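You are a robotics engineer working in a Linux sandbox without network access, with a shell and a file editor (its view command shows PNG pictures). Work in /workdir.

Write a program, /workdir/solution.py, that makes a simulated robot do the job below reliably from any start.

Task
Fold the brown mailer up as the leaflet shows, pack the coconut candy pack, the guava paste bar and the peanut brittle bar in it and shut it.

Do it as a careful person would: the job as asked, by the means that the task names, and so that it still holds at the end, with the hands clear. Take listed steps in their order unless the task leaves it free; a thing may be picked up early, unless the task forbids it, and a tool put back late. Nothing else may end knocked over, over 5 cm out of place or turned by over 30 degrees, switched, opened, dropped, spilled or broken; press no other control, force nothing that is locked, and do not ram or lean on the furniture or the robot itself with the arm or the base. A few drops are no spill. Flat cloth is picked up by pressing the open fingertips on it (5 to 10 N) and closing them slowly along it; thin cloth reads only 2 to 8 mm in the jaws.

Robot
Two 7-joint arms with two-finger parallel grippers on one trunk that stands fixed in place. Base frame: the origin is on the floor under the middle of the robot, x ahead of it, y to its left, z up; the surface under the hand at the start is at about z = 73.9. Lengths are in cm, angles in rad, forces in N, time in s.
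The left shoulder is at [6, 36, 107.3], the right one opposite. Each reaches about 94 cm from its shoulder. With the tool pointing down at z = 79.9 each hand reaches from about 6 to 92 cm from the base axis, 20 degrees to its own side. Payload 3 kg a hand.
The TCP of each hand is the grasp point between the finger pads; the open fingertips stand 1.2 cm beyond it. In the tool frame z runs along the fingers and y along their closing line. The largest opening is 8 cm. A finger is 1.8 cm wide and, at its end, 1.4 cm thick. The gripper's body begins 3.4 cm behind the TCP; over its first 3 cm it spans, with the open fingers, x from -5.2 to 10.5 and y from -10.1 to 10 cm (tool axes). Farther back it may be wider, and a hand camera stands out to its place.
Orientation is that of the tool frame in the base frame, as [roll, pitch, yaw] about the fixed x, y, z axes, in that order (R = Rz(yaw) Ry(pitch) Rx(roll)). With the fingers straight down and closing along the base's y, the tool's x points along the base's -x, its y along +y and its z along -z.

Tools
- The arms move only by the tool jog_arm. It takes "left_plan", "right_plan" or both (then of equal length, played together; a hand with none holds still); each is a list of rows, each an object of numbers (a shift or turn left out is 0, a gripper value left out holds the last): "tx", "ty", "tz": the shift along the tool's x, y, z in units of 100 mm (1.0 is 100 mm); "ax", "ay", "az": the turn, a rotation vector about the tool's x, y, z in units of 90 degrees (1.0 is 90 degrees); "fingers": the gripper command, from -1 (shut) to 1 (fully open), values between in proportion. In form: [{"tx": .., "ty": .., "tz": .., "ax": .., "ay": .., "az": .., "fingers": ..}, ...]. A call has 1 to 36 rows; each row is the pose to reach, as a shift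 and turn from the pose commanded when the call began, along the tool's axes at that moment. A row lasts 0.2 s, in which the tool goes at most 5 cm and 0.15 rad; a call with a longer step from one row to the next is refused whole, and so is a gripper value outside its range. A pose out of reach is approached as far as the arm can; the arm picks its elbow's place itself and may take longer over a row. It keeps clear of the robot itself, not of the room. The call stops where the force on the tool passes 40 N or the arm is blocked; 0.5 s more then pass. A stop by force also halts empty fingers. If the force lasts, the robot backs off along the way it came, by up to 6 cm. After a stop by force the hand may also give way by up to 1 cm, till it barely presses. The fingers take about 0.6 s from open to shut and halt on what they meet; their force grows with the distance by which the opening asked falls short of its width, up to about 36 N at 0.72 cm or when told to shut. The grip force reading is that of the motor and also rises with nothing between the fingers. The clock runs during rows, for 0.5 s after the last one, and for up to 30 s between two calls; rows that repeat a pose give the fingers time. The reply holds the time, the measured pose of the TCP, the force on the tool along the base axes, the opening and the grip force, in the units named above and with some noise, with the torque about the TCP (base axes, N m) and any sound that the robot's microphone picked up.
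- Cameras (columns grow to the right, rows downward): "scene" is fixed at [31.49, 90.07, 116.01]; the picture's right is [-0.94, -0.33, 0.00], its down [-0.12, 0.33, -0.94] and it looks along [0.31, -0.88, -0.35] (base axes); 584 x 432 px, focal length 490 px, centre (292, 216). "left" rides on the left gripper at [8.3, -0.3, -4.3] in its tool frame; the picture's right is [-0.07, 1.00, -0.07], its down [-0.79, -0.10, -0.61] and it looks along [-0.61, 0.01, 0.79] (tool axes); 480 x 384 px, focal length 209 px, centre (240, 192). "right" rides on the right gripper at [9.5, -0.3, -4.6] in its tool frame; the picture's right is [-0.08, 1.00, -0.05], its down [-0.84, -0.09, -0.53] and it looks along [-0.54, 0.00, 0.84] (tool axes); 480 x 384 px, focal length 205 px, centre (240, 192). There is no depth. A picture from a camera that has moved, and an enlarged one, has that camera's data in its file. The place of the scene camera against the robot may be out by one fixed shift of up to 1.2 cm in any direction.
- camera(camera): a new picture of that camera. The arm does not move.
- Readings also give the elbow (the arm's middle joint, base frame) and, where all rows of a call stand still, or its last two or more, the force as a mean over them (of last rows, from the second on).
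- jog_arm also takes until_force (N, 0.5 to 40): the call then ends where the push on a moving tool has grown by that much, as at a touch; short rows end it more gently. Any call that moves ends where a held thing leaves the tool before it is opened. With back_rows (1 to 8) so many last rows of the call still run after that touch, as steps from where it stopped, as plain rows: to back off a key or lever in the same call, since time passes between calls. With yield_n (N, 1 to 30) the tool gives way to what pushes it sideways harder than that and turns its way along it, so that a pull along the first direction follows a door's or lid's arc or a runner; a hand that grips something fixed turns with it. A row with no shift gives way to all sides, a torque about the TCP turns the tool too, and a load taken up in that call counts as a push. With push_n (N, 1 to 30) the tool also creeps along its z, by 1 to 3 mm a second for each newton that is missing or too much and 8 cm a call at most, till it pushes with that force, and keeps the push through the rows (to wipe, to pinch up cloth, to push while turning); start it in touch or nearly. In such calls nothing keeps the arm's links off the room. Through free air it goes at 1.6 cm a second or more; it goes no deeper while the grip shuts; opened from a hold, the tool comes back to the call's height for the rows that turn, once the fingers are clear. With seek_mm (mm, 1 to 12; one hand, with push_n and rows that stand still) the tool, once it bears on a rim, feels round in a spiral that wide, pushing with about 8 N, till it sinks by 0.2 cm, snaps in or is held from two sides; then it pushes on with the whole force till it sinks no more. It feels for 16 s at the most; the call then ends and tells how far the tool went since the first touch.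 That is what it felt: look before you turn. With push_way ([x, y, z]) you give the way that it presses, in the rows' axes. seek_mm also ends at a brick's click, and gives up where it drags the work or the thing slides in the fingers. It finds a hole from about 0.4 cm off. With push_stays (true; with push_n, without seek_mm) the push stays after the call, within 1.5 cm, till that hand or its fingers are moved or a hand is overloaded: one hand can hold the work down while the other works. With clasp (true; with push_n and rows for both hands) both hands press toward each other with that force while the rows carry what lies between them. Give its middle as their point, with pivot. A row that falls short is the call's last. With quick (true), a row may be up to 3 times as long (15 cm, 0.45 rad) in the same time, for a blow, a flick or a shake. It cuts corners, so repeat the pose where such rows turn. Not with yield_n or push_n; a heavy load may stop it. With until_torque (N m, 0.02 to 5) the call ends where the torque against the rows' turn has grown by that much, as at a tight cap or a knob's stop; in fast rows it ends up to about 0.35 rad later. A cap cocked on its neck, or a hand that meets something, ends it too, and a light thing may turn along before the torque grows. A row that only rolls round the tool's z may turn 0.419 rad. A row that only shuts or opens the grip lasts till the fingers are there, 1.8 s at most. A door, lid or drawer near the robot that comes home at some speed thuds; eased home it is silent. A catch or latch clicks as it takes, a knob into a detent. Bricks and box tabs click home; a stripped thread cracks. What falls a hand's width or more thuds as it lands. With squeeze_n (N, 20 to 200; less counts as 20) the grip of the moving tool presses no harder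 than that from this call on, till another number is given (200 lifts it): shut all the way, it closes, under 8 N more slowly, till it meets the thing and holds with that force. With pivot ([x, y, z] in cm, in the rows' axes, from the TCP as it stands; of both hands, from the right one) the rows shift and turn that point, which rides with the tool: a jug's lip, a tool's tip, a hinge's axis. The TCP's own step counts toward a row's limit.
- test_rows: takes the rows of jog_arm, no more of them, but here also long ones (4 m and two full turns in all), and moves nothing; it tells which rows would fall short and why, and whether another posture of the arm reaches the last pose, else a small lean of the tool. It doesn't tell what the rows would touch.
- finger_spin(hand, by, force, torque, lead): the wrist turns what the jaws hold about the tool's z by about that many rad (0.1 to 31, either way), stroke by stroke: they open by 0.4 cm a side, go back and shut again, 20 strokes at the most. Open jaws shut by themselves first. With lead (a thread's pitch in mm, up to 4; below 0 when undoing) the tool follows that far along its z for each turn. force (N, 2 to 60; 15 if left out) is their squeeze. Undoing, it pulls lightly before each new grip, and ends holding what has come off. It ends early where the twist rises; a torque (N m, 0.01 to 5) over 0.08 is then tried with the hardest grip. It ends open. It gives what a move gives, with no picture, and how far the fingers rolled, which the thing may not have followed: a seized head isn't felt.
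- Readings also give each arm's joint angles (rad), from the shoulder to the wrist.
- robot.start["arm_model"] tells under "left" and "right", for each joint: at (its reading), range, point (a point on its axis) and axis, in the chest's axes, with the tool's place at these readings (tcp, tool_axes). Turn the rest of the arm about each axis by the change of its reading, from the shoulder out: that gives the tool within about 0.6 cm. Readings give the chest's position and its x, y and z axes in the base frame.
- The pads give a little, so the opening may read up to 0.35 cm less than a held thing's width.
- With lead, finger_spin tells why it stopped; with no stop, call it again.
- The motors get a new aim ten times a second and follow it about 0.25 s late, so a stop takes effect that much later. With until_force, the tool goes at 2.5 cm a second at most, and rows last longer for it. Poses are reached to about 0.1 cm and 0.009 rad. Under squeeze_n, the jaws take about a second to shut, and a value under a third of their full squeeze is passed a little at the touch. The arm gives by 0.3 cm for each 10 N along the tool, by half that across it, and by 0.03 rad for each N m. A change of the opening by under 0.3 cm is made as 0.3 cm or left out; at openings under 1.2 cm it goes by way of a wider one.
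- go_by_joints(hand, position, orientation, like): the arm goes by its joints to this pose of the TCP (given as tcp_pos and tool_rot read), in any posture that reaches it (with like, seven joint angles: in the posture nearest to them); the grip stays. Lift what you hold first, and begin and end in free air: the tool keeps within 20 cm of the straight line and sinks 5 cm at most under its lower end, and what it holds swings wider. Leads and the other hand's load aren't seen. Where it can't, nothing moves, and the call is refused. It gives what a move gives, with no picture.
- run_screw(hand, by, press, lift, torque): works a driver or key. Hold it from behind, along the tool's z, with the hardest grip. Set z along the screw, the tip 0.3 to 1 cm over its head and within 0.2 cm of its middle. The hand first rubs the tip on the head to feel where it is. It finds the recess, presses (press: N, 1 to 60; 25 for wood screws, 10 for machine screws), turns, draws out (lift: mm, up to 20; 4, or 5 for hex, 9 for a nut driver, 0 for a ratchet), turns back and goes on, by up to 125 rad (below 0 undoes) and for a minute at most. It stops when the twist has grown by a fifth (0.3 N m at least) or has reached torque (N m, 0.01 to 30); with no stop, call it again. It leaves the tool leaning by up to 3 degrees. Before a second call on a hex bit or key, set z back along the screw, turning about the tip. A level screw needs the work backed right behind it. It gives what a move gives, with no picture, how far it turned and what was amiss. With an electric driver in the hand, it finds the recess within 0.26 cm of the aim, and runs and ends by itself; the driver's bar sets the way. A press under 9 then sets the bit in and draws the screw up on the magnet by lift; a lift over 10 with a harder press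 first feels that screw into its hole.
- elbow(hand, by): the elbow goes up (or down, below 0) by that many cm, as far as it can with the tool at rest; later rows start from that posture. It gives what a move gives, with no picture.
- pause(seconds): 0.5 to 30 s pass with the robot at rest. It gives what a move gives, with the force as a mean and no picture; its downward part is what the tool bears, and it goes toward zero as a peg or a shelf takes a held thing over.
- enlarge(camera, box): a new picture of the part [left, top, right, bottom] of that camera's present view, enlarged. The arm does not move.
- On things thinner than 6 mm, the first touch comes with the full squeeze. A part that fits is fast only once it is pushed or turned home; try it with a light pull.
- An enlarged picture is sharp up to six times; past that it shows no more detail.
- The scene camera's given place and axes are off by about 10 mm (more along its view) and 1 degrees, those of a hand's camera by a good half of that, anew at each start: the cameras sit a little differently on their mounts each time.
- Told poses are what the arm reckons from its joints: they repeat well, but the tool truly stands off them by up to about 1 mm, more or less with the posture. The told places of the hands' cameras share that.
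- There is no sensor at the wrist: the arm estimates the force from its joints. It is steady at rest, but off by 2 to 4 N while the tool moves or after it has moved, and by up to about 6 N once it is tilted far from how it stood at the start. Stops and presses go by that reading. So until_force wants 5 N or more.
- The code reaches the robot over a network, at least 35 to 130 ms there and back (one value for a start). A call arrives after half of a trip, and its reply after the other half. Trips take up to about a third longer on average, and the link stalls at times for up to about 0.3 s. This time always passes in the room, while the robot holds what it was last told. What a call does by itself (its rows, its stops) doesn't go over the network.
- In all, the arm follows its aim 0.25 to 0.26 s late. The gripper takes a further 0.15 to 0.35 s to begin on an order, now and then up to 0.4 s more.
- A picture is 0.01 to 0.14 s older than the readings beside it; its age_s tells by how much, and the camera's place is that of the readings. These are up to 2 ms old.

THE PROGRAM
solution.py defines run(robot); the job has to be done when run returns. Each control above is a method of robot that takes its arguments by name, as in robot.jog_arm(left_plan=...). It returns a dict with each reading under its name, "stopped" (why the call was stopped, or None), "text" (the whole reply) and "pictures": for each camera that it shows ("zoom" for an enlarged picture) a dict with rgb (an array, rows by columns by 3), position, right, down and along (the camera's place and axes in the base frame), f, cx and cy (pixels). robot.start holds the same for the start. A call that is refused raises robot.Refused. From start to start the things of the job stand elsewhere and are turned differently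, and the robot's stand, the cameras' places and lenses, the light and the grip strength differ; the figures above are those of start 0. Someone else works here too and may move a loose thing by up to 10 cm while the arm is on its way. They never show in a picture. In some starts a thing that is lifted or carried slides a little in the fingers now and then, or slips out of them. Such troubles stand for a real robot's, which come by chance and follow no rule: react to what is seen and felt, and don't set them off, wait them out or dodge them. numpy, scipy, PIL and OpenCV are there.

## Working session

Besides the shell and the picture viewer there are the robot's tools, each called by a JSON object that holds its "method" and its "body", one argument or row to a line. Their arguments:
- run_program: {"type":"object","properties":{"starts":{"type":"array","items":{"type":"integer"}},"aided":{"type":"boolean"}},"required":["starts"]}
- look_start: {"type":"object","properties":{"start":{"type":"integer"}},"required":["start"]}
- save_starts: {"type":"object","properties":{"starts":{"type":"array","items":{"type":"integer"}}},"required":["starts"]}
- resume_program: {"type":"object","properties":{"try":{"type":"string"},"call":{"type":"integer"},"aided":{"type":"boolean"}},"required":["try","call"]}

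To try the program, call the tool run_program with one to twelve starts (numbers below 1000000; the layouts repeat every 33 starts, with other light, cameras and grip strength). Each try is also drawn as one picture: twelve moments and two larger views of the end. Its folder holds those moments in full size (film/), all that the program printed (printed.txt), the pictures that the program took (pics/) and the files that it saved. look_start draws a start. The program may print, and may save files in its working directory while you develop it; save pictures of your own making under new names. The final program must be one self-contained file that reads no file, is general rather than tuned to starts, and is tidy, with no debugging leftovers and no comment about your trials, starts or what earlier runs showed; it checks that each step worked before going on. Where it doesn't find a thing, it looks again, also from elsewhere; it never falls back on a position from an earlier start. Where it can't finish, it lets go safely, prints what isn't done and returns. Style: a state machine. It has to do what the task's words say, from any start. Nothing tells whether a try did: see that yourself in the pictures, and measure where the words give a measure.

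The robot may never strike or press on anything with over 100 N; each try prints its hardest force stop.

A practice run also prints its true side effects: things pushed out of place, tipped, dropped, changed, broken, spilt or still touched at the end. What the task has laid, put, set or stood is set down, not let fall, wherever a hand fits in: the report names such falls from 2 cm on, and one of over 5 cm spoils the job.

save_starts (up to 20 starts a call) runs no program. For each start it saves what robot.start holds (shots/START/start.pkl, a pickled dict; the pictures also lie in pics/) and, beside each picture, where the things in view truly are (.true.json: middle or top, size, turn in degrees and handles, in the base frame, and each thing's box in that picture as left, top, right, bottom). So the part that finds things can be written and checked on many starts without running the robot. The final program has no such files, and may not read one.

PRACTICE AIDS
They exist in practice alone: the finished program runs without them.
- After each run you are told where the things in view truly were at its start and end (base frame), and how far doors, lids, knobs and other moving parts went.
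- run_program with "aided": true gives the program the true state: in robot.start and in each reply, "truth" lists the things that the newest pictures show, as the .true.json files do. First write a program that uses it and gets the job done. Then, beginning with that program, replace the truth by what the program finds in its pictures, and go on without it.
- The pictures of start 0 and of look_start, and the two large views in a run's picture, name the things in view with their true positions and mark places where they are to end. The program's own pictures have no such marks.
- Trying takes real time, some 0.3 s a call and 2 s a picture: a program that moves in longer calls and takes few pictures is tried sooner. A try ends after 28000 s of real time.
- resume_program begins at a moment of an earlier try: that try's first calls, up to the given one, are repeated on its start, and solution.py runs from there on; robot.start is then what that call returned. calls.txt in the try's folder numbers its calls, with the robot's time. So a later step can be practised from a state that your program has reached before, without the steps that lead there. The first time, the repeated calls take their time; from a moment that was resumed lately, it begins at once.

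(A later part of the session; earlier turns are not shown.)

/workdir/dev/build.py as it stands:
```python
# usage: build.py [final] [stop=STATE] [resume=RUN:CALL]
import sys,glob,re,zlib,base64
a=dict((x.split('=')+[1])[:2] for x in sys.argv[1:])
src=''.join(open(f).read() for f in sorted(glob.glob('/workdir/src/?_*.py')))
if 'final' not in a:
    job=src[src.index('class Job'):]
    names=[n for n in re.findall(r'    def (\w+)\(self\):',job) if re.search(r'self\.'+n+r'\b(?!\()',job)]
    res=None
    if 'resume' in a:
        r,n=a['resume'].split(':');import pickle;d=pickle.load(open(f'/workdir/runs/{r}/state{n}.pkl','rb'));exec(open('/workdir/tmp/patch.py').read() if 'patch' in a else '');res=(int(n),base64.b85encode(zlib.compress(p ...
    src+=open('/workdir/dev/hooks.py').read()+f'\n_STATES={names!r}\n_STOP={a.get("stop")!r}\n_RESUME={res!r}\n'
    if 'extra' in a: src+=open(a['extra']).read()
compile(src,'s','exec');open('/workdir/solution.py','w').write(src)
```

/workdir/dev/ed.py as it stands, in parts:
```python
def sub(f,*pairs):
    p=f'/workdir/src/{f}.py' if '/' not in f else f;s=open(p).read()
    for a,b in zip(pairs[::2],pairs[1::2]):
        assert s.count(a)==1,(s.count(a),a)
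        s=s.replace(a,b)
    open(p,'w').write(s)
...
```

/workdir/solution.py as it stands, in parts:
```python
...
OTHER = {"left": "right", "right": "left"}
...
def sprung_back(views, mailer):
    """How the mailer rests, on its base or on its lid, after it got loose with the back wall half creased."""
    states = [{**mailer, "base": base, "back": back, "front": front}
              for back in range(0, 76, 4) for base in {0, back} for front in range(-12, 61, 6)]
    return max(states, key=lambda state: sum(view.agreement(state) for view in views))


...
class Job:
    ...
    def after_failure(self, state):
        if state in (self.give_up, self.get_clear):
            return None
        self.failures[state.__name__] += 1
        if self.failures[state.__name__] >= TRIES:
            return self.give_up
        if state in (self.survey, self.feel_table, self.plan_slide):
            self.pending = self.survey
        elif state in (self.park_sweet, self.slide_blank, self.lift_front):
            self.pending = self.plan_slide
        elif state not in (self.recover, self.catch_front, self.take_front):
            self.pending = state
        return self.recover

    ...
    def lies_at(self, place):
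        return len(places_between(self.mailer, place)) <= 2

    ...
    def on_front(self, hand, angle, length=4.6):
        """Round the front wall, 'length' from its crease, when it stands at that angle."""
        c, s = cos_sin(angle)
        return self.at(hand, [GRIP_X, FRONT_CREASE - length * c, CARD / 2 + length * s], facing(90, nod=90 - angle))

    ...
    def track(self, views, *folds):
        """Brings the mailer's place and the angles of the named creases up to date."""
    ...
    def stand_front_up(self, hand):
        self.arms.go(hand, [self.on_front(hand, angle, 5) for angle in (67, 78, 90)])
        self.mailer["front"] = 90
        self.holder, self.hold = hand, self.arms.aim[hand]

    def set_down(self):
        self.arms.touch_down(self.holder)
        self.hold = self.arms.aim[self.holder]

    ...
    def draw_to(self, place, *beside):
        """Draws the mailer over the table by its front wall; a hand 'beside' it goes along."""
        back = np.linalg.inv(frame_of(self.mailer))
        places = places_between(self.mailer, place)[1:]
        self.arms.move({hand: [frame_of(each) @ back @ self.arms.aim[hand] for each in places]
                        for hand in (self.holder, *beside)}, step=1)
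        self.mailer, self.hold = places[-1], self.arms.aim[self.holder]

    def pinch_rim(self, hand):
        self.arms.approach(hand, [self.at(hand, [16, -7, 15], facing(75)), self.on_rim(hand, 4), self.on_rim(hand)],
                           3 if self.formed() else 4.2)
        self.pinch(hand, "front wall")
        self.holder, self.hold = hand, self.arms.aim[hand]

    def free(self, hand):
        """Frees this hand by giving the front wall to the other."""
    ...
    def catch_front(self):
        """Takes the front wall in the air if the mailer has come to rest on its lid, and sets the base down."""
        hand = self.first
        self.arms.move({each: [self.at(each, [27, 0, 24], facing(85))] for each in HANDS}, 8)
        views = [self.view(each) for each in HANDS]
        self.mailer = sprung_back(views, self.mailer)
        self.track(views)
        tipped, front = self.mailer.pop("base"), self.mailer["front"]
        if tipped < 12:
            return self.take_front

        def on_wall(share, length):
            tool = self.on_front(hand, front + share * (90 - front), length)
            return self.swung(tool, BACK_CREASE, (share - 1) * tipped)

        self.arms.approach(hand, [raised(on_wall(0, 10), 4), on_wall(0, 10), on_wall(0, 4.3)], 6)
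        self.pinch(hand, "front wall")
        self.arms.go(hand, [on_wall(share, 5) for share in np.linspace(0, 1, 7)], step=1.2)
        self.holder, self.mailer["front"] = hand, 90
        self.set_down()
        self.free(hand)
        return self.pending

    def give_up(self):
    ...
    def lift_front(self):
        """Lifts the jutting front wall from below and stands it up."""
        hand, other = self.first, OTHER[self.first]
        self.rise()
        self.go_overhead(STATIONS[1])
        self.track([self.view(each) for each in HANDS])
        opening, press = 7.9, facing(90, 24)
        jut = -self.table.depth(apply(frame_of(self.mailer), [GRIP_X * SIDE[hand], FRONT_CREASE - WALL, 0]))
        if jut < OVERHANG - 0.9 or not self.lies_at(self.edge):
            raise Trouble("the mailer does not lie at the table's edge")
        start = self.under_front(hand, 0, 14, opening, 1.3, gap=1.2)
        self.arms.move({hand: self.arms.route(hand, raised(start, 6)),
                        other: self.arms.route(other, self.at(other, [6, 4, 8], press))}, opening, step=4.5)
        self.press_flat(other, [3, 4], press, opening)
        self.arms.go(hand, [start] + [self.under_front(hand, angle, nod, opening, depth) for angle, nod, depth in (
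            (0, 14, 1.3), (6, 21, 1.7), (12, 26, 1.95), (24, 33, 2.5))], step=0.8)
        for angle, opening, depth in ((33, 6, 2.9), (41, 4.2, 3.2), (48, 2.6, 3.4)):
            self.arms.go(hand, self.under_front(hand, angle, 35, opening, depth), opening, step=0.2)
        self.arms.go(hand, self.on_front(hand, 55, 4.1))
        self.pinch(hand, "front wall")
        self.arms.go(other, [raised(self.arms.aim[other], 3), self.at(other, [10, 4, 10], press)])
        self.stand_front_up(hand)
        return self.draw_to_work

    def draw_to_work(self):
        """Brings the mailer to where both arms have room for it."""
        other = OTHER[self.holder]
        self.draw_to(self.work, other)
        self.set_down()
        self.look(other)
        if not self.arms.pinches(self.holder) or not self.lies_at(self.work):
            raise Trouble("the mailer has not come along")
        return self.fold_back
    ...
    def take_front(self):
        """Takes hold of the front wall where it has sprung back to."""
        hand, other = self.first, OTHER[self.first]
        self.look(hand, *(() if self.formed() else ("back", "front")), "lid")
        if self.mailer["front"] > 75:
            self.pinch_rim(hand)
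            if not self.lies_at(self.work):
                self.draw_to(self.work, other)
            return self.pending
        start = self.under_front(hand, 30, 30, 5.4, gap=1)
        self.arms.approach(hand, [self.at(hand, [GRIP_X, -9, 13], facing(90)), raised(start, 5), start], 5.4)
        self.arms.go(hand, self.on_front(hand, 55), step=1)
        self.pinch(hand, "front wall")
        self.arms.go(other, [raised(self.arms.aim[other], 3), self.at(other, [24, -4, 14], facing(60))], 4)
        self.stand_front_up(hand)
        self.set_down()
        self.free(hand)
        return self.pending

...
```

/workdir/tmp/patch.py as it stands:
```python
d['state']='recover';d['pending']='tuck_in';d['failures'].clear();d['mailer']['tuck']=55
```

```bash
cd /workdir && cat src/c_vision.py
```

```text
# ---------------------------------------------------------------- seeing

def lookup(image, pixels, outside=0):
    pixels = np.asarray(pixels, np.float32)
    return cv2.remap(image, pixels[..., 0], pixels[..., 1], cv2.INTER_LINEAR,
                     borderValue=(outside,) * 4)


class View:
    """A hand camera's picture, sorted by colour. 'tone' is the card's hue in that camera."""

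    def __init__(self, picture, hand, tone=None):
        self.picture, self.hand = picture, hand
        self.place = np.array(picture["position"], float)
        self.axes = np.column_stack([picture[key] for key in ("right", "down", "along")])
        self.spread = 0.0
        colour = np.log(cv2.GaussianBlur(picture["rgb"].astype(np.float32), (0, 0), 0.8) + 4)
        self.red = colour[..., 0] - colour[..., 1]
        self.blue = colour[..., 2] - colour[..., 1]
        self.light = colour[..., 1]
        self.tone, leeway = (tone, 0.17) if tone is not None else ((0.14, -0.35), 0.28)
        red, blue = self.red - self.tone[0], self.blue - self.tone[1]
        self.open = np.float32(1 - self.cover(picture["fingers"]))
        self.table = self.open * ((red < -0.32) & (self.light > 3.6))
        self.card = self.open * ((abs(red) < 0.26) & (abs(blue + 0.03) < leeway))

    def corrected(self, mount):
        """The view with its mount's error taken out: shift, turn and the blur of edges."""
        view = copy.copy(self)
        view.place = self.place + self.axes @ mount[:3]
        view.axes = self.axes @ Rotation.from_rotvec(mount[3:6]).as_matrix()
        view.spread = mount[6]
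        return view

    def ignore_floor(self, table):
        """The floor before the table may have the card's colour."""
        rows, columns = np.indices(self.card.shape)
        rays = np.dstack([columns - self.picture["cx"], rows - self.picture["cy"],
                          np.full(rows.shape, self.picture["f"])]) @ self.axes.T
        hits = self.place + rays * (table.z - self.place[2]) / np.minimum(rays[..., 2:], -1)
        self.card = self.card * (table.depth(hits) > 0)

    def pixels(self, points):
        local = (points - self.place) @ self.axes
        centre = np.array([self.picture["cx"], self.picture["cy"]]) - 0.5
        return centre + self.picture["f"] * local[..., :2] / np.maximum(local[..., 2:], 0.5)

    def wrapper(self, sweet):
        """Where the picture has the colour of that sweet's wrapper."""
        red, blue = self.red - self.tone[0], self.blue - self.tone[1]
        if sweet == GUAVA:
            match = (red > 0) & (red + blue > 0.25)
        elif sweet == PEANUT:
            match = (blue < -0.13) & (abs(red) < 0.3)
        else:
            match = (blue > 0.08) & (abs(red + 0.15) < 0.15) & (self.light > np.median(self.light))
        return match.astype(np.float32)

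    def cover(self, shape):
        """The pixels on which the shape lies."""
        cover = np.zeros(self.red.shape, np.uint8)
        for frame, slab in shape:
            for z in (0, slab.thickness):
                corners = self.pixels(apply(frame, at_height(slab.corners, z)))
                cv2.fillPoly(cover, [np.round(corners * 8).astype(np.int32)], 1, shift=3)
        return cover

    def agreement(self, mailer):
        """By how many pixels card outweighs table where the mailer would be."""
        return float(np.sum((self.card - self.table) * self.cover(mailer_shape(mailer))))

    def bare_share(self, sweet):
        """On how much of a sweet's place the table shows."""
        (frame, _), = sweet_shape(sweet)
        points = apply(frame, at_height(np.mgrid[-4.5:5:0.5, -1.5:2:0.5].T, SWEET_HEIGHT / 2))
        return lookup(self.table, self.pixels(points)).mean()

    def contrast(self, mailer, name):
        """How clearly the free edges of that panel show."""
        frame, (_, _, outward, slab) = panel_frames(mailer)[name], PANELS[name]
        points = apply(frame, at_height(slab.rim, CARD / 2))
        free = (slab.normals @ outward[:2] > -0.9) & (points[:, 2] > mailer["z"] + 1)
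        start = self.pixels(points)
        along = self.pixels(apply(frame, at_height(slab.rim + slab.normals[:, ::-1] * [-0.25, 0.25], CARD / 2))) - start
        across = along[:, ::-1] * [1, -1] / (np.linalg.norm(along, axis=1, keepdims=True) + 1e-9)
        steps = [np.ptp(lookup(self.light, (start + shift * along)[:, None] + across[:, None] * np.c_[-2:3]), axis=1)
                 for shift in (-1, 0, 1)]
        return np.sum(np.minimum(steps, 0.25).mean(0) * free) / max(1, free.sum())

    def edges(self, shape, reach, card):
        """Pairs the shape's outline with the nearby steps from the thing to the table.

        Gives each pair's slab, point on the slab, outward direction and place in the
        picture, and how many outline points lie in the picture at all.
        """
        parts = []
        for index, (frame, slab) in enumerate(shape):
            along = slab.normals[:, ::-1] * [-1, 1]
            low, high, ahead, beside = (
                self.pixels(apply(frame, at_height(points, z))) for points, z in (
                    (slab.rim, 0), (slab.rim, slab.thickness),
                    (slab.rim + 0.1 * along, 0), (slab.rim + 0.1 * slab.normals, 0)))
            out = (ahead - low)[:, ::-1] * [1, -1]
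            out /= np.linalg.norm(out, axis=1, keepdims=True) + 1e-9
            out *= np.sign(np.sum(out * (beside - low), 1, keepdims=True))
            upper = np.sum(out * (high - low), 1, keepdims=True) > 0
            parts.append((np.full(len(out), index), np.hstack([slab.rim, upper * slab.thickness]),
                          out, np.where(upper, high, low)))
        index, points, out, start = map(np.concatenate, zip(*parts))

        def sample(image, offsets, outside=0):
            return lookup(image, start[:, None] + out[:, None] * offsets[:, None], outside)

        bare = sample(self.cover(shape) + (1 - self.open), np.array([2.0, 4.0]), 1).max(1) == 0
        offsets = np.arange(-reach, reach + 0.1, 0.25)
        step = sum(sample(self.red, offsets - d) - sample(self.red, offsets + d) for d in (1, 2))
        inside = self.card if card else 1 - self.table
        fits = (sample(self.table, offsets + 3) > 0.5) & (sample(inside, offsets - 3) > 0.5)
        peak = (step >= np.roll(step, 1, 1)) & (step >= np.roll(step, -1, 1))
        score = step * fits * peak * (abs(offsets) < reach) * (1 - 0.4 * abs(offsets) / reach)
        keep = bare & (score.max(1) > 0.2)
        found = start + out * offsets[score.argmax(1), None]
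        return (index[keep], points[keep], out[keep], found[keep]), bare.sum()


Fit = namedtuple("Fit", "state matched share")
MOUNT_DOUBT = (0.6, 0.6, 0.6, 0.012, 0.012, 0.012, 0.5)


def mount_of(state, hand):
    return np.array([state.get((hand, i), 0.0) for i in range(len(MOUNT_DOUBT))])


def fit_outline(shape_of, guess, doubt, views, reaches=(14, 9, 5, 3)):
    """Adjusts the state's entries named in 'doubt' till its outline lies on the one seen."""
    keys, scale = list(doubt), np.array(list(doubt.values()), float)
    first = np.array([guess.get(key, 0.0) for key in keys])

    def unpack(change):
        state = {**guess, **dict(zip(keys, first + change * scale))}
        cameras = [v.corrected(mount_of(state, v.hand)) if (v.hand, 0) in doubt else v for v in views]
        return state, shape_of(state), cameras

    def misfit(change):
        _, shape, cameras = unpack(change)
        frames = np.array([frame for frame, _ in shape])
        gaps = []
        for view, (index, points, out, found) in zip(cameras, pairs):
            placed = np.einsum("nij,nj->ni", frames[index, :3, :3], points) + frames[index, :3, 3]
            gaps.append(np.sum((view.pixels(placed) - found) * out, 1) + view.spread)
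        return np.concatenate(gaps)

    change, unit = np.zeros(len(keys)), np.eye(len(keys))
    for reach in reaches:
        _, shape, cameras = unpack(change)
        pairs, shown = zip(*(view.edges(shape, reach, shape_of is mailer_shape) for view in cameras))
        gaps = misfit(change)
        slope = np.column_stack([(misfit(change + 0.01 * way) - gaps) / 0.01 for way in unit])
        move = np.zeros(len(keys))
        for tolerance in (reach, reach / 2, reach / 4, reach / 4):
            weighted = slope.T / (1 + ((gaps + slope @ move) / tolerance) ** 2) ** 2
            move = -np.linalg.solve(weighted @ slope + unit, weighted @ gaps + change)
        change += move
    matched = int(np.sum(abs(misfit(change)) < 1.5))
    return Fit(unpack(change)[0], matched, matched / max(1, sum(shown)))


FOLD_RANGE = {"front": (0, 110), "back": (0, 120), "lid": (-80, 92), "tuck": (-20, 110),
              "ear": (-60, 120), "wing": (-10, 125), "wall": (0, 91)}


def fold_angle(view, mailer, name):
    """The angle of one crease that fits the picture best."""
    def score(angle):
        state = folded(mailer, name, angle)
        return view.agreement(state) / 3000 + view.contrast(state, name) - abs(angle - mailer.get(name, 0)) / 800

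    return max(range(*FOLD_RANGE[name.split()[-1]], 2), key=score)


def search_mailer(views, mailer):
    """Roughly where the mailer has got to, when it is no longer where it was."""
    for shift, turn in ((3, 12), (0.8, 3)):
        places = [{**mailer, "x": mailer["x"] + i * shift, "y": mailer["y"] + j * shift, "yaw": mailer["yaw"] + k * turn}
                  for i, j, k in itertools.product(range(-4, 5), range(-4, 5), range(-3, 4))]
        mailer = max(places, key=lambda place: sum(view.agreement(place) for view in views))
    return mailer


def sprung_back(views, mailer):
    """How the mailer rests, on its base or on its lid, after it got loose with the back wall half creased."""
    states = [{**mailer, "base": base, "back": back, "front": front}
              for back in range(0, 76, 4) for base in {0, back} for front in range(-12, 61, 6)]
    return max(states, key=lambda state: sum(view.agreement(state) for view in views))


def in_tray(view, mailer, name):
    """Whether that sweet's wrapper shows through the tray's opening."""
    opening, pile = (view.cover([(raised(frame_of(mailer), z), Slab(rectangle(-x, x, -y, y), height))])
                     for x, y, z, height in ((8.7, 5.2, 7.8, 0), (5, 3, 2, 3)))
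    inside = opening * pile > 0
    red, blue = view.red[inside] - view.tone[0], view.blue[inside] - view.tone[1]
    match = {COCONUT: (blue > 0.12) & (red < 0.15), GUAVA: (red > 0.35) | (red + blue > 0.35),
             PEANUT: blue < -0.5}[name]
    return match.mean() > 0.17


class Grid:
    """A plan of the table top, with rows along the robot's x and columns along its y."""
    CELL = 0.5
    ORIGIN = np.array([5.0, -85.0])
    POINTS = np.stack(np.meshgrid(np.arange(5, 105, CELL), np.arange(-85, 85, CELL), indexing="ij"), -1)

    @classmethod
    def cells(cls, points):
        return ((points - cls.ORIGIN) / cls.CELL)[..., ::-1]

    @classmethod
    def seen(cls, view, image, z):
        return lookup(image, view.pixels(at_height(cls.POINTS, z)))

    @classmethod
    def drawn(cls, polygons):
        plan = np.zeros(cls.POINTS.shape[:2], np.uint8)
        for corners in polygons:
            cv2.fillPoly(plan, [np.round(cls.cells(corners) * 8).astype(np.int32)], 1, shift=3)
        return plan > 0

    @classmethod
    def away_from(cls, taken):
        return cls.CELL * cv2.distanceTransform((~taken).astype(np.uint8), cv2.DIST_L2, 5)

    @classmethod
    def least(cls, plan, points):
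        return float(lookup(plan, cls.cells(points[None, :, :2])).min())

    @classmethod
    def search(cls, layers, yaws, radius):
        """The best place and turn for (plan, pattern) layers, the patterns drawn round PIVOT."""
        size = 2 * round(radius / cls.CELL) + 1
        centre = cls.cells(np.array([PIVOT["x"], PIVOT["y"]]))
        best = (-np.inf, None)
        for yaw in yaws:
            warp = cv2.getRotationMatrix2D(tuple(centre), yaw, 1)
            warp[:, 2] += size // 2 - centre
            score = sum(cv2.filter2D(np.float32(plan), -1,
                                     cv2.warpAffine(np.float32(pattern / pattern.sum()), warp, (size, size)),
                                     borderType=cv2.BORDER_CONSTANT) for plan, pattern in layers)
            if score.max() > best[0]:
                x, y = cls.POINTS[np.unravel_index(score.argmax(), score.shape)]
                best = (score.max(), {"x": x, "y": y, "yaw": float(yaw)})
        return best


PIVOT = {"x": 55.0, "y": 0.0, "z": 0.0, "yaw": 0.0}


def bare_table(views, z):
    return np.max([Grid.seen(view, view.table, z) for view in views], 0) > 0.5


def find_blank(views, z):
    """Roughly where the flat blank lies."""
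    card = sum(Grid.seen(view, view.card, z) for view in views)
    table = sum(Grid.seen(view, view.table, z) for view in views)
    votes = (card - table) / np.maximum(card + table, 1)
    blank = Grid.drawn(footprint(mailer_shape(PIVOT)))
    around = ~blank & (Grid.away_from(blank) < 3)
    score, place = Grid.search([(votes, blank), (-votes, around)], range(-180, 180, 3), 36)
    if score < 0.9:
        raise Trouble("the flat mailer is not to be seen")
    return {**place, "z": z}


def card_tone(views, mailer):
    """The card's hue as these views of one camera show it."""
    points = apply(frame_of(mailer), at_height(np.mgrid[-8:8.5, -12:30].T, CARD))
    hues = np.concatenate([
        lookup(np.dstack([view.red, view.blue]), view.pixels(points))[lookup(view.card, view.pixels(points)) > 0.9]
        for view in views])
    if len(hues) < 50:
        raise Trouble("a hand camera does not see the mailer")
    return np.median(hues, 0)


def find_sweets(views, mailer, names, near=None):
    """The states of those of the named sweets that the views show."""
    z = mailer["z"] + SWEET_HEIGHT / 2
    clear = bare_table(views, z) | Grid.drawn(footprint(mailer_shape(mailer)))
    unhidden = [view.open * (1 - view.cover(mailer_shape(mailer))) for view in views]
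    shown = np.maximum(sum(Grid.seen(view, part, z) for view, part in zip(views, unhidden)), 1)
    allowed = ~clear
    if near is not None:
        allowed &= np.linalg.norm(Grid.POINTS - [near["x"], near["y"]], axis=-1) < 20
    size = {"z": mailer["z"], "length": 10.3, "width": 5.0}
    body = Grid.drawn(footprint(sweet_shape({**PIVOT, "length": 9.3, "width": 4.2})))
    around = abs(Grid.away_from(body) - 1.9) < 0.6
    found = {}
    for name in sorted(names, key=lambda name: name == COCONUT):
        colour = sum(Grid.seen(view, view.wrapper(name) * part, z) for view, part in zip(views, unhidden)) / shown
        score, place = Grid.search([(np.minimum(colour, 0.6) * allowed - clear, body), (clear, around)],
                                   range(0, 180, 6), 9)
        if score < 1.05:
            continue
        fit = fit_outline(sweet_shape, {**size, **place}, SWEET_DOUBT, views)
        if fit.matched > 20 and 8.5 < fit.state["length"] < 13 and 3.7 < fit.state["width"] < 6.6:
            found[name] = fit.state
            allowed &= Grid.away_from(Grid.drawn(footprint(sweet_shape(fit.state)))) > 1
    return found


SWEET_DOUBT = {"x": 2, "y": 2, "yaw": 15, "length": 1, "width": 0.6}


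def find_table_edge(views, z):
    """The table's near edge as the line x = slope * y + offset."""
    top = cv2.morphologyEx(bare_table(views, z).astype(np.uint8), cv2.MORPH_OPEN, np.ones((7, 7)))
    columns = np.flatnonzero(top.any(0))
    points = Grid.POINTS[top.argmax(0)[columns], columns] - [Grid.CELL / 2, 0]
    on_line = np.zeros(len(points), bool)
    for a, b in itertools.combinations(points[::6], 2):
        slope = (b[0] - a[0]) / (b[1] - a[1])
        close = abs(points[:, 0] - a[0] - slope * (points[:, 1] - a[1])) < 0.6
        if abs(slope) < 0.8 and close.sum() > on_line.sum():
            on_line = close
    if on_line.sum() < 60:
        raise Trouble("the table's edge is not to be seen")
    return np.polyfit(points[on_line, 1], points[on_line, 0], 1)
```

```bash
cd /workdir && cat src/e_plan.py; cat dev/ed.py; cat tmp/x1.py
```

```text
# ---------------------------------------------------------------- planning

WALL = 7.45
FRONT_CREASE, BACK_CREASE = -5.65, 5.65
GRIP_X = 7.5
OVERHANG = 2.9
CORNER_PAIRS = [dict(zip(hands, np.multiply([(-14.75, -5.8), opposite], [sign, 1])))
                for opposite in ((14.75, 5.8), (8.6, 23.4)) for sign in (-1, 1) for hands in (HANDS, HANDS[::-1])]
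BLANK_RIM = at_height(np.concatenate([panel.slab.rim[::3] for panel in PANELS.values()]), 0)


def zone(half):
    return Slab(half + [(-x, y) for x, y in half[::-1]], spacing=2)


LOW_ZONE = zone([(15, -13), (27, -6), (29, 3), (29, 14), (16, 23), (8, 31)])
HIGH_ZONE = zone([(45, -8), (45, 18), (25, 23), (12, 25), (8, 32)])


class Table:
    """The table's near edge, its outline and the room between the tall things on it."""

    def __init__(self, views, mailer, sweets):
        self.z = mailer["z"]
        self.slope, self.offset = find_table_edge(views, self.z)
        things = [mailer_shape(mailer), *map(sweet_shape, sweets.values())]
        flat = bare_table(views, self.z) | (Grid.away_from(Grid.drawn(footprint(sum(things, [])))) < 1.5)
        flat &= self.depth(Grid.POINTS) > 0
        flat = cv2.morphologyEx(flat.astype(np.uint8), cv2.MORPH_CLOSE, np.ones((5, 5))) > 0
        self.inside = Grid.away_from(~flat)
        tall = ~flat & (self.depth(Grid.POINTS) > 22)
        self.room = Grid.away_from(tall) - Grid.away_from(~tall)

    def depth(self, points):
        """How far points lie behind the near edge."""
        return (points[..., 0] - self.slope * points[..., 1] - self.offset) / np.hypot(1, self.slope)

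    def crowding(self, points, wanted):
        return max(0, wanted - Grid.least(self.room, points))

    def work_place(self):
        """Where both arms have room to fold the mailer."""
        def cost(place):
            frame = frame_of(place)
            feet = self.depth(apply(frame, [(-10, -6, 0), (10, -6, 0), (-24, 2, 0), (24, 2, 0)]))
            strain = sum(max(0, reach_of(hand, apply(frame, [2 * sign, 25, 0])) - 76)
                         + max(0, 28 - reach_of(hand, apply(frame, [15 * sign, -8, 0]))) for hand, sign in SIDE.items())
            return (0.5 * abs(place["x"] - 44) + 0.3 * abs(place["y"] + 2) + 0.3 * abs(place["yaw"] + 90)
                    + 10 * strain + 15 * max(0, 1.5 - feet.min())
                    + 6 * self.crowding(apply(frame, at_height(HIGH_ZONE.rim, 0)), 2))

        return min(({"x": x, "y": y, "z": self.z, "yaw": yaw} for x in range(38, 54)
                    for y in range(-24, 13, 2) for yaw in range(-102, -77, 4)), key=cost)

    def edge_place(self, work):
        """Where the front wall juts over the edge so that a finger gets under it, and whose finger."""
        options = []
        for hand, y, yaw in itertools.product(HANDS, range(-26, 27, 2), range(-106, -73, 4)):
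            point = np.array([self.slope * y + self.offset, y, self.z])
            frame = pose(point, rot(Z, yaw)) @ pose([-GRIP_X * SIDE[hand], WALL - FRONT_CREASE - OVERHANG, 0])
            feet = self.depth(apply(frame, [(-10, -6, 0), (10, -6, 0)]))
            own_side = max(-SIDE[hand] * y, GRIP_X - SIDE[hand] * work["y"])
            cost = (0.3 * np.hypot(frame[0, 3] - work["x"], frame[1, 3] - work["y"]) + 0.2 * abs(yaw - work["yaw"])
                    + 4 * max(0, 2.5 - feet.min()) + 4 * max(0, 37 - reach_of(hand, point)) + 2 * max(0, own_side - 9)
                    + 6 * self.crowding(apply(frame, BLANK_RIM), 2.5))
            options.append((cost, hand, {"x": frame[0, 3], "y": frame[1, 3], "z": self.z, "yaw": yaw}))
        return min(options, key=lambda option: option[0])[1:]

    def slide_path(self, start, goal):
        """Places of the blank from start to goal that keep it on the table and off other things."""
        def cost(path):
            frames = [frame_of(place) for place in path]
            rims = [apply(frame, BLANK_RIM) for frame in frames]
            strains = [min(overreach(frame, pair) for pair in CORNER_PAIRS) for frame in frames]
            return (len(path) + 5 * sum(self.crowding(rim, 2.5) ** 2 for rim in rims)
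                    + sum(max(0, strain + 3) ** 2 for strain in strains)
                    + 0.1 * sum(max(0, -4 - self.depth(rim).min()) for rim in rims)
                    + 5 * sum(max(0, 8 - self.depth(apply(frame, 4.4 * Y))) for frame in frames))

        paths = [places_between(start, goal)]
        middle = places_between(start, goal, 2)[1]
        for x, y in itertools.product(range(-12, 13, 6), range(-18, 19, 6)):
            via = {"x": middle["x"] + x, "y": middle["y"] + y}
            for stops in ([{**middle, **via}], [{**start, **via}, {**goal, **via}]):
                stops = [start, *stops, goal]
                paths.append([start] + [p for a, b in zip(stops, stops[1:]) for p in places_between(a, b)[1:]])
        return min(paths, key=cost)

    def stroke(self, path):
        """The pair of inner corners by which two fingertips take the blank farthest along a path.

        Gives the number of places reached and, for each hand, its corner and its yaw.
        """
        options = []
        for pair in CORNER_PAIRS:
            frames = list(itertools.takewhile(lambda frame: overreach(frame, pair) < 0, map(frame_of, path)))
            counts, eases, yaws = zip(*(max((*self.rate_grip(hand, frames, corner, yaw), yaw) for yaw in (0, 90, 180, 270))
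                                        for hand, corner in pair.items()))
            lopsided = np.linalg.norm(sum(pair.values()))
            options.append((min(counts), sum(eases) - lopsided, dict(zip(pair, zip(pair.values(), yaws)))))
        count, _, grips = max(options, key=lambda option: option[:2])
        return count, grips

    def rate_grip(self, hand, frames, corner, yaw):
        """For how many places a fingertip can stay in its corner, and how easily."""
        strains, grip = [], corner_tool(corner, yaw, 0, 0)
        for frame in frames:
            tool = frame @ grip
            twist, crowding = abs(twist_of(hand, tool)), self.crowding(apply(tool, HAND_OUTLINE), 4)
            if twist > 145 or crowding > 4:
                break
            strains.append(twist / 30 + crowding + SIDE[hand] * (tool[1, 3] - frame[1, 3]) / 4)
        return len(strains), -max(strains, default=0)

    def sweet_grip(self, hand, sweet, others, shift=0.0):
        """The frame in which to take a sweet (x toward the camera), and the room for the fingers."""
        away = Grid.away_from(Grid.drawn(footprint(sum(map(sweet_shape, others), []))))
        options = []
        for flip in (0, 180):
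            frame = frame_of(sweet) @ pose([0, 0, 0], rot(Z, flip)) @ pose([shift, 0, 0])
            tool = frame @ tool_at([0, 0, 0], facing(90))
            fingers = min(1.0, Grid.least(away, apply(frame, at_height(rectangle(-1, 1, -5.7, 5.7), 0))))
            twist = abs(twist_of(hand, tool))
            cost = twist / 90 + 50 * (twist > 150) + self.crowding(apply(tool, HAND_OUTLINE), 3) - 3 * fingers
            options.append((cost, frame, fingers))
        return min(options, key=lambda option: option[0])[1:]

    def parking_place(self, hand, sweet, others, needed):
        """The nearest free spot for a sweet outside the room that is needed."""
        away = Grid.away_from(Grid.drawn(footprint(sum(map(sweet_shape, others), []))))
        reach = reach_of(hand, Grid.POINTS)
        margins = [Grid.away_from(needed) - 8, self.inside - 7, away - 10, (self.room - 13) / 2,
                   reach - NEAR_REACH - 6, FAR_REACH - 6 - reach]
        way = np.linalg.norm(Grid.POINTS - [sweet["x"], sweet["y"]], axis=-1)
        score = np.minimum(np.min(margins, 0), 0) - 0.02 * way
        return Grid.POINTS[np.unravel_index(score.argmax(), score.shape)]


def places_between(a, b, count=None):
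    change = {"x": b["x"] - a["x"], "y": b["y"] - a["y"], "yaw": wrapped(b["yaw"] - a["yaw"])}
    count = count or 1 + int(np.hypot(np.hypot(change["x"], change["y"]) / 2, change["yaw"] / 5))
    return [{**a, **{key: a[key] + change[key] * i / count for key in change}} for i in range(count + 1)]


def corner_tool(corner, yaw, gap, z):
    """Shut fingertips in an inner corner of the flat blank."""
    half = (FINGER_HALF_WIDTH, FINGER_THICKNESS) if yaw % 180 else (FINGER_THICKNESS, FINGER_HALF_WIDTH)
    return tool_at([*corner + np.sign(corner) * np.add(half, 0.15 + gap), z], facing(yaw))


def overreach(frame, pair):
    """By how much fingertips in these corners are too near, too far or across each other."""
    tips = {hand: apply(frame, [*corner + 1.3 * np.sign(corner), 0]) for hand, corner in pair.items()}
    reaches = [reach_of(hand, tip) for hand, tip in tips.items()]
    return max(NEAR_REACH - min(reaches), max(reaches) - FAR_REACH, 3 + (tips["right"][1] - tips["left"][1]) / 2)


def room_needed(path, work):
    """The part of the table that the blank and the hands pass over."""
    places = path + places_between(path[-1], work)
    swept = [corners for place in places for corners in footprint(mailer_shape(place))]
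    hands = apply(frame_of(work), at_height(LOW_ZONE.corners, 0))[:, :2]
    return Grid.drawn(swept + [hands])


def sub(f,*pairs):
    p=f'/workdir/src/{f}.py' if '/' not in f else f;s=open(p).read()
    for a,b in zip(pairs[::2],pairs[1::2]):
        assert s.count(a)==1,(s.count(a),a)
        s=s.replace(a,b)
    open(p,'w').write(s)
def func(f,name,new):
    import ast
    p=f'/workdir/src/{f}.py';s=open(p).read();L=s.split('\n');t=ast.parse(s)
    c=[n for top in t.body for n in ([top]+(top.body if isinstance(top,ast.ClassDef) else [])) if getattr(n,'name','')==name];assert len(c)==1,(name,len(c))
    n=c[0];a=min([n.lineno]+[d.lineno for d in n.decorator_list])
    L[a-1:n.end_lineno+(0 if new else 1)]=new.strip('\n').split('\n') if new else [];open(p,'w').write('\n'.join(L))

_SLIPS=[135]
_go=Arms.go
def _go2(self,hand,way,*a,**k):
    if sys._getframe(1).f_code.co_name=='fold_back' and len(way)==len(SWING)-4 and _SLIPS:
        ang=_SLIPS.pop(0);_go(self,hand,way[:SWING.index(ang)-3]);self.wait(2);self.held.pop(hand);self.set_jaws(hand,.8);self.lift(hand,9,step=1);self.set_jaws(hand,0);return
    return _go(self,hand,way,*a,**k)
Arms.go=_go2
```

```bash
cd /workdir && cp -r src tmp/src_v5 && python3 - <<'E'
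import sys;sys.path.insert(0,'dev')
from ed import *
sub('f_job','''        self.mailer = sprung_back(views, self.mailer)
        self.track(views)
        tipped, front = self.mailer.pop("base"), self.mailer["front"]
        if tipped < 12:
            return self.take_front

        def on_wall(share, length):
            tool = self.on_front(hand, front + share * (90 - front), length)
''','''        try:
            for _ in range(2):
                self.mailer = sprung_back(views, self.mailer)
                self.track(views)
        finally:
            tipped = self.mailer.pop("base")
        if tipped < 12:
            return self.take_front

        def on_wall(share, length):
            tool = self.on_front(hand, np.interp(share, [0, 1], [self.mailer["front"], 90]), length)
''','''        self.holder, self.mailer["front"] = hand, 90
        self.set_down()
        self.free(hand)
        return self.pending
''','''        self.holder, self.mailer["front"] = hand, 90
        self.set_down()
        self.free(hand)
        return self.resume
''','''            self.pinch_rim(hand)
            if not self.lies_at(self.work):
                self.draw_to(self.work, other)
            return self.pending
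''','''            self.pinch_rim(hand)
            return self.resume
''','''        self.stand_front_up(hand)
        self.set_down()
        self.free(hand)
        return self.pending
''','''        self.stand_front_up(hand)
        self.set_down()
        self.free(hand)
        return self.resume

    def resume(self):
        """Draws the held mailer back to the work place if it has strayed."""
        if not self.lies_at(self.work):
            self.draw_to(self.work, OTHER[self.holder])
        return self.pending
''','''(self.recover, self.catch_front, self.take_front):''','''(self.recover, self.catch_front, self.take_front, self.resume):''')
E
python3 dev/build.py && tail -4 solution.py | cut -c1-600
```

```text
_STATES=['recover', 'catch_front', 'give_up', 'survey', 'feel_table', 'plan_slide', 'park_sweet', 'slide_blank', 'lift_front', 'draw_to_work', 'fold_back', 'crease_back', 'take_front', 'resume', 'fold_ears', 'fold_wall', 'tip_lid_back', 'pack_sweet', 'fold_wing', 'lower_lid', 'tuck_in', 'get_clear']
_STOP=None
_RESUME=None
```

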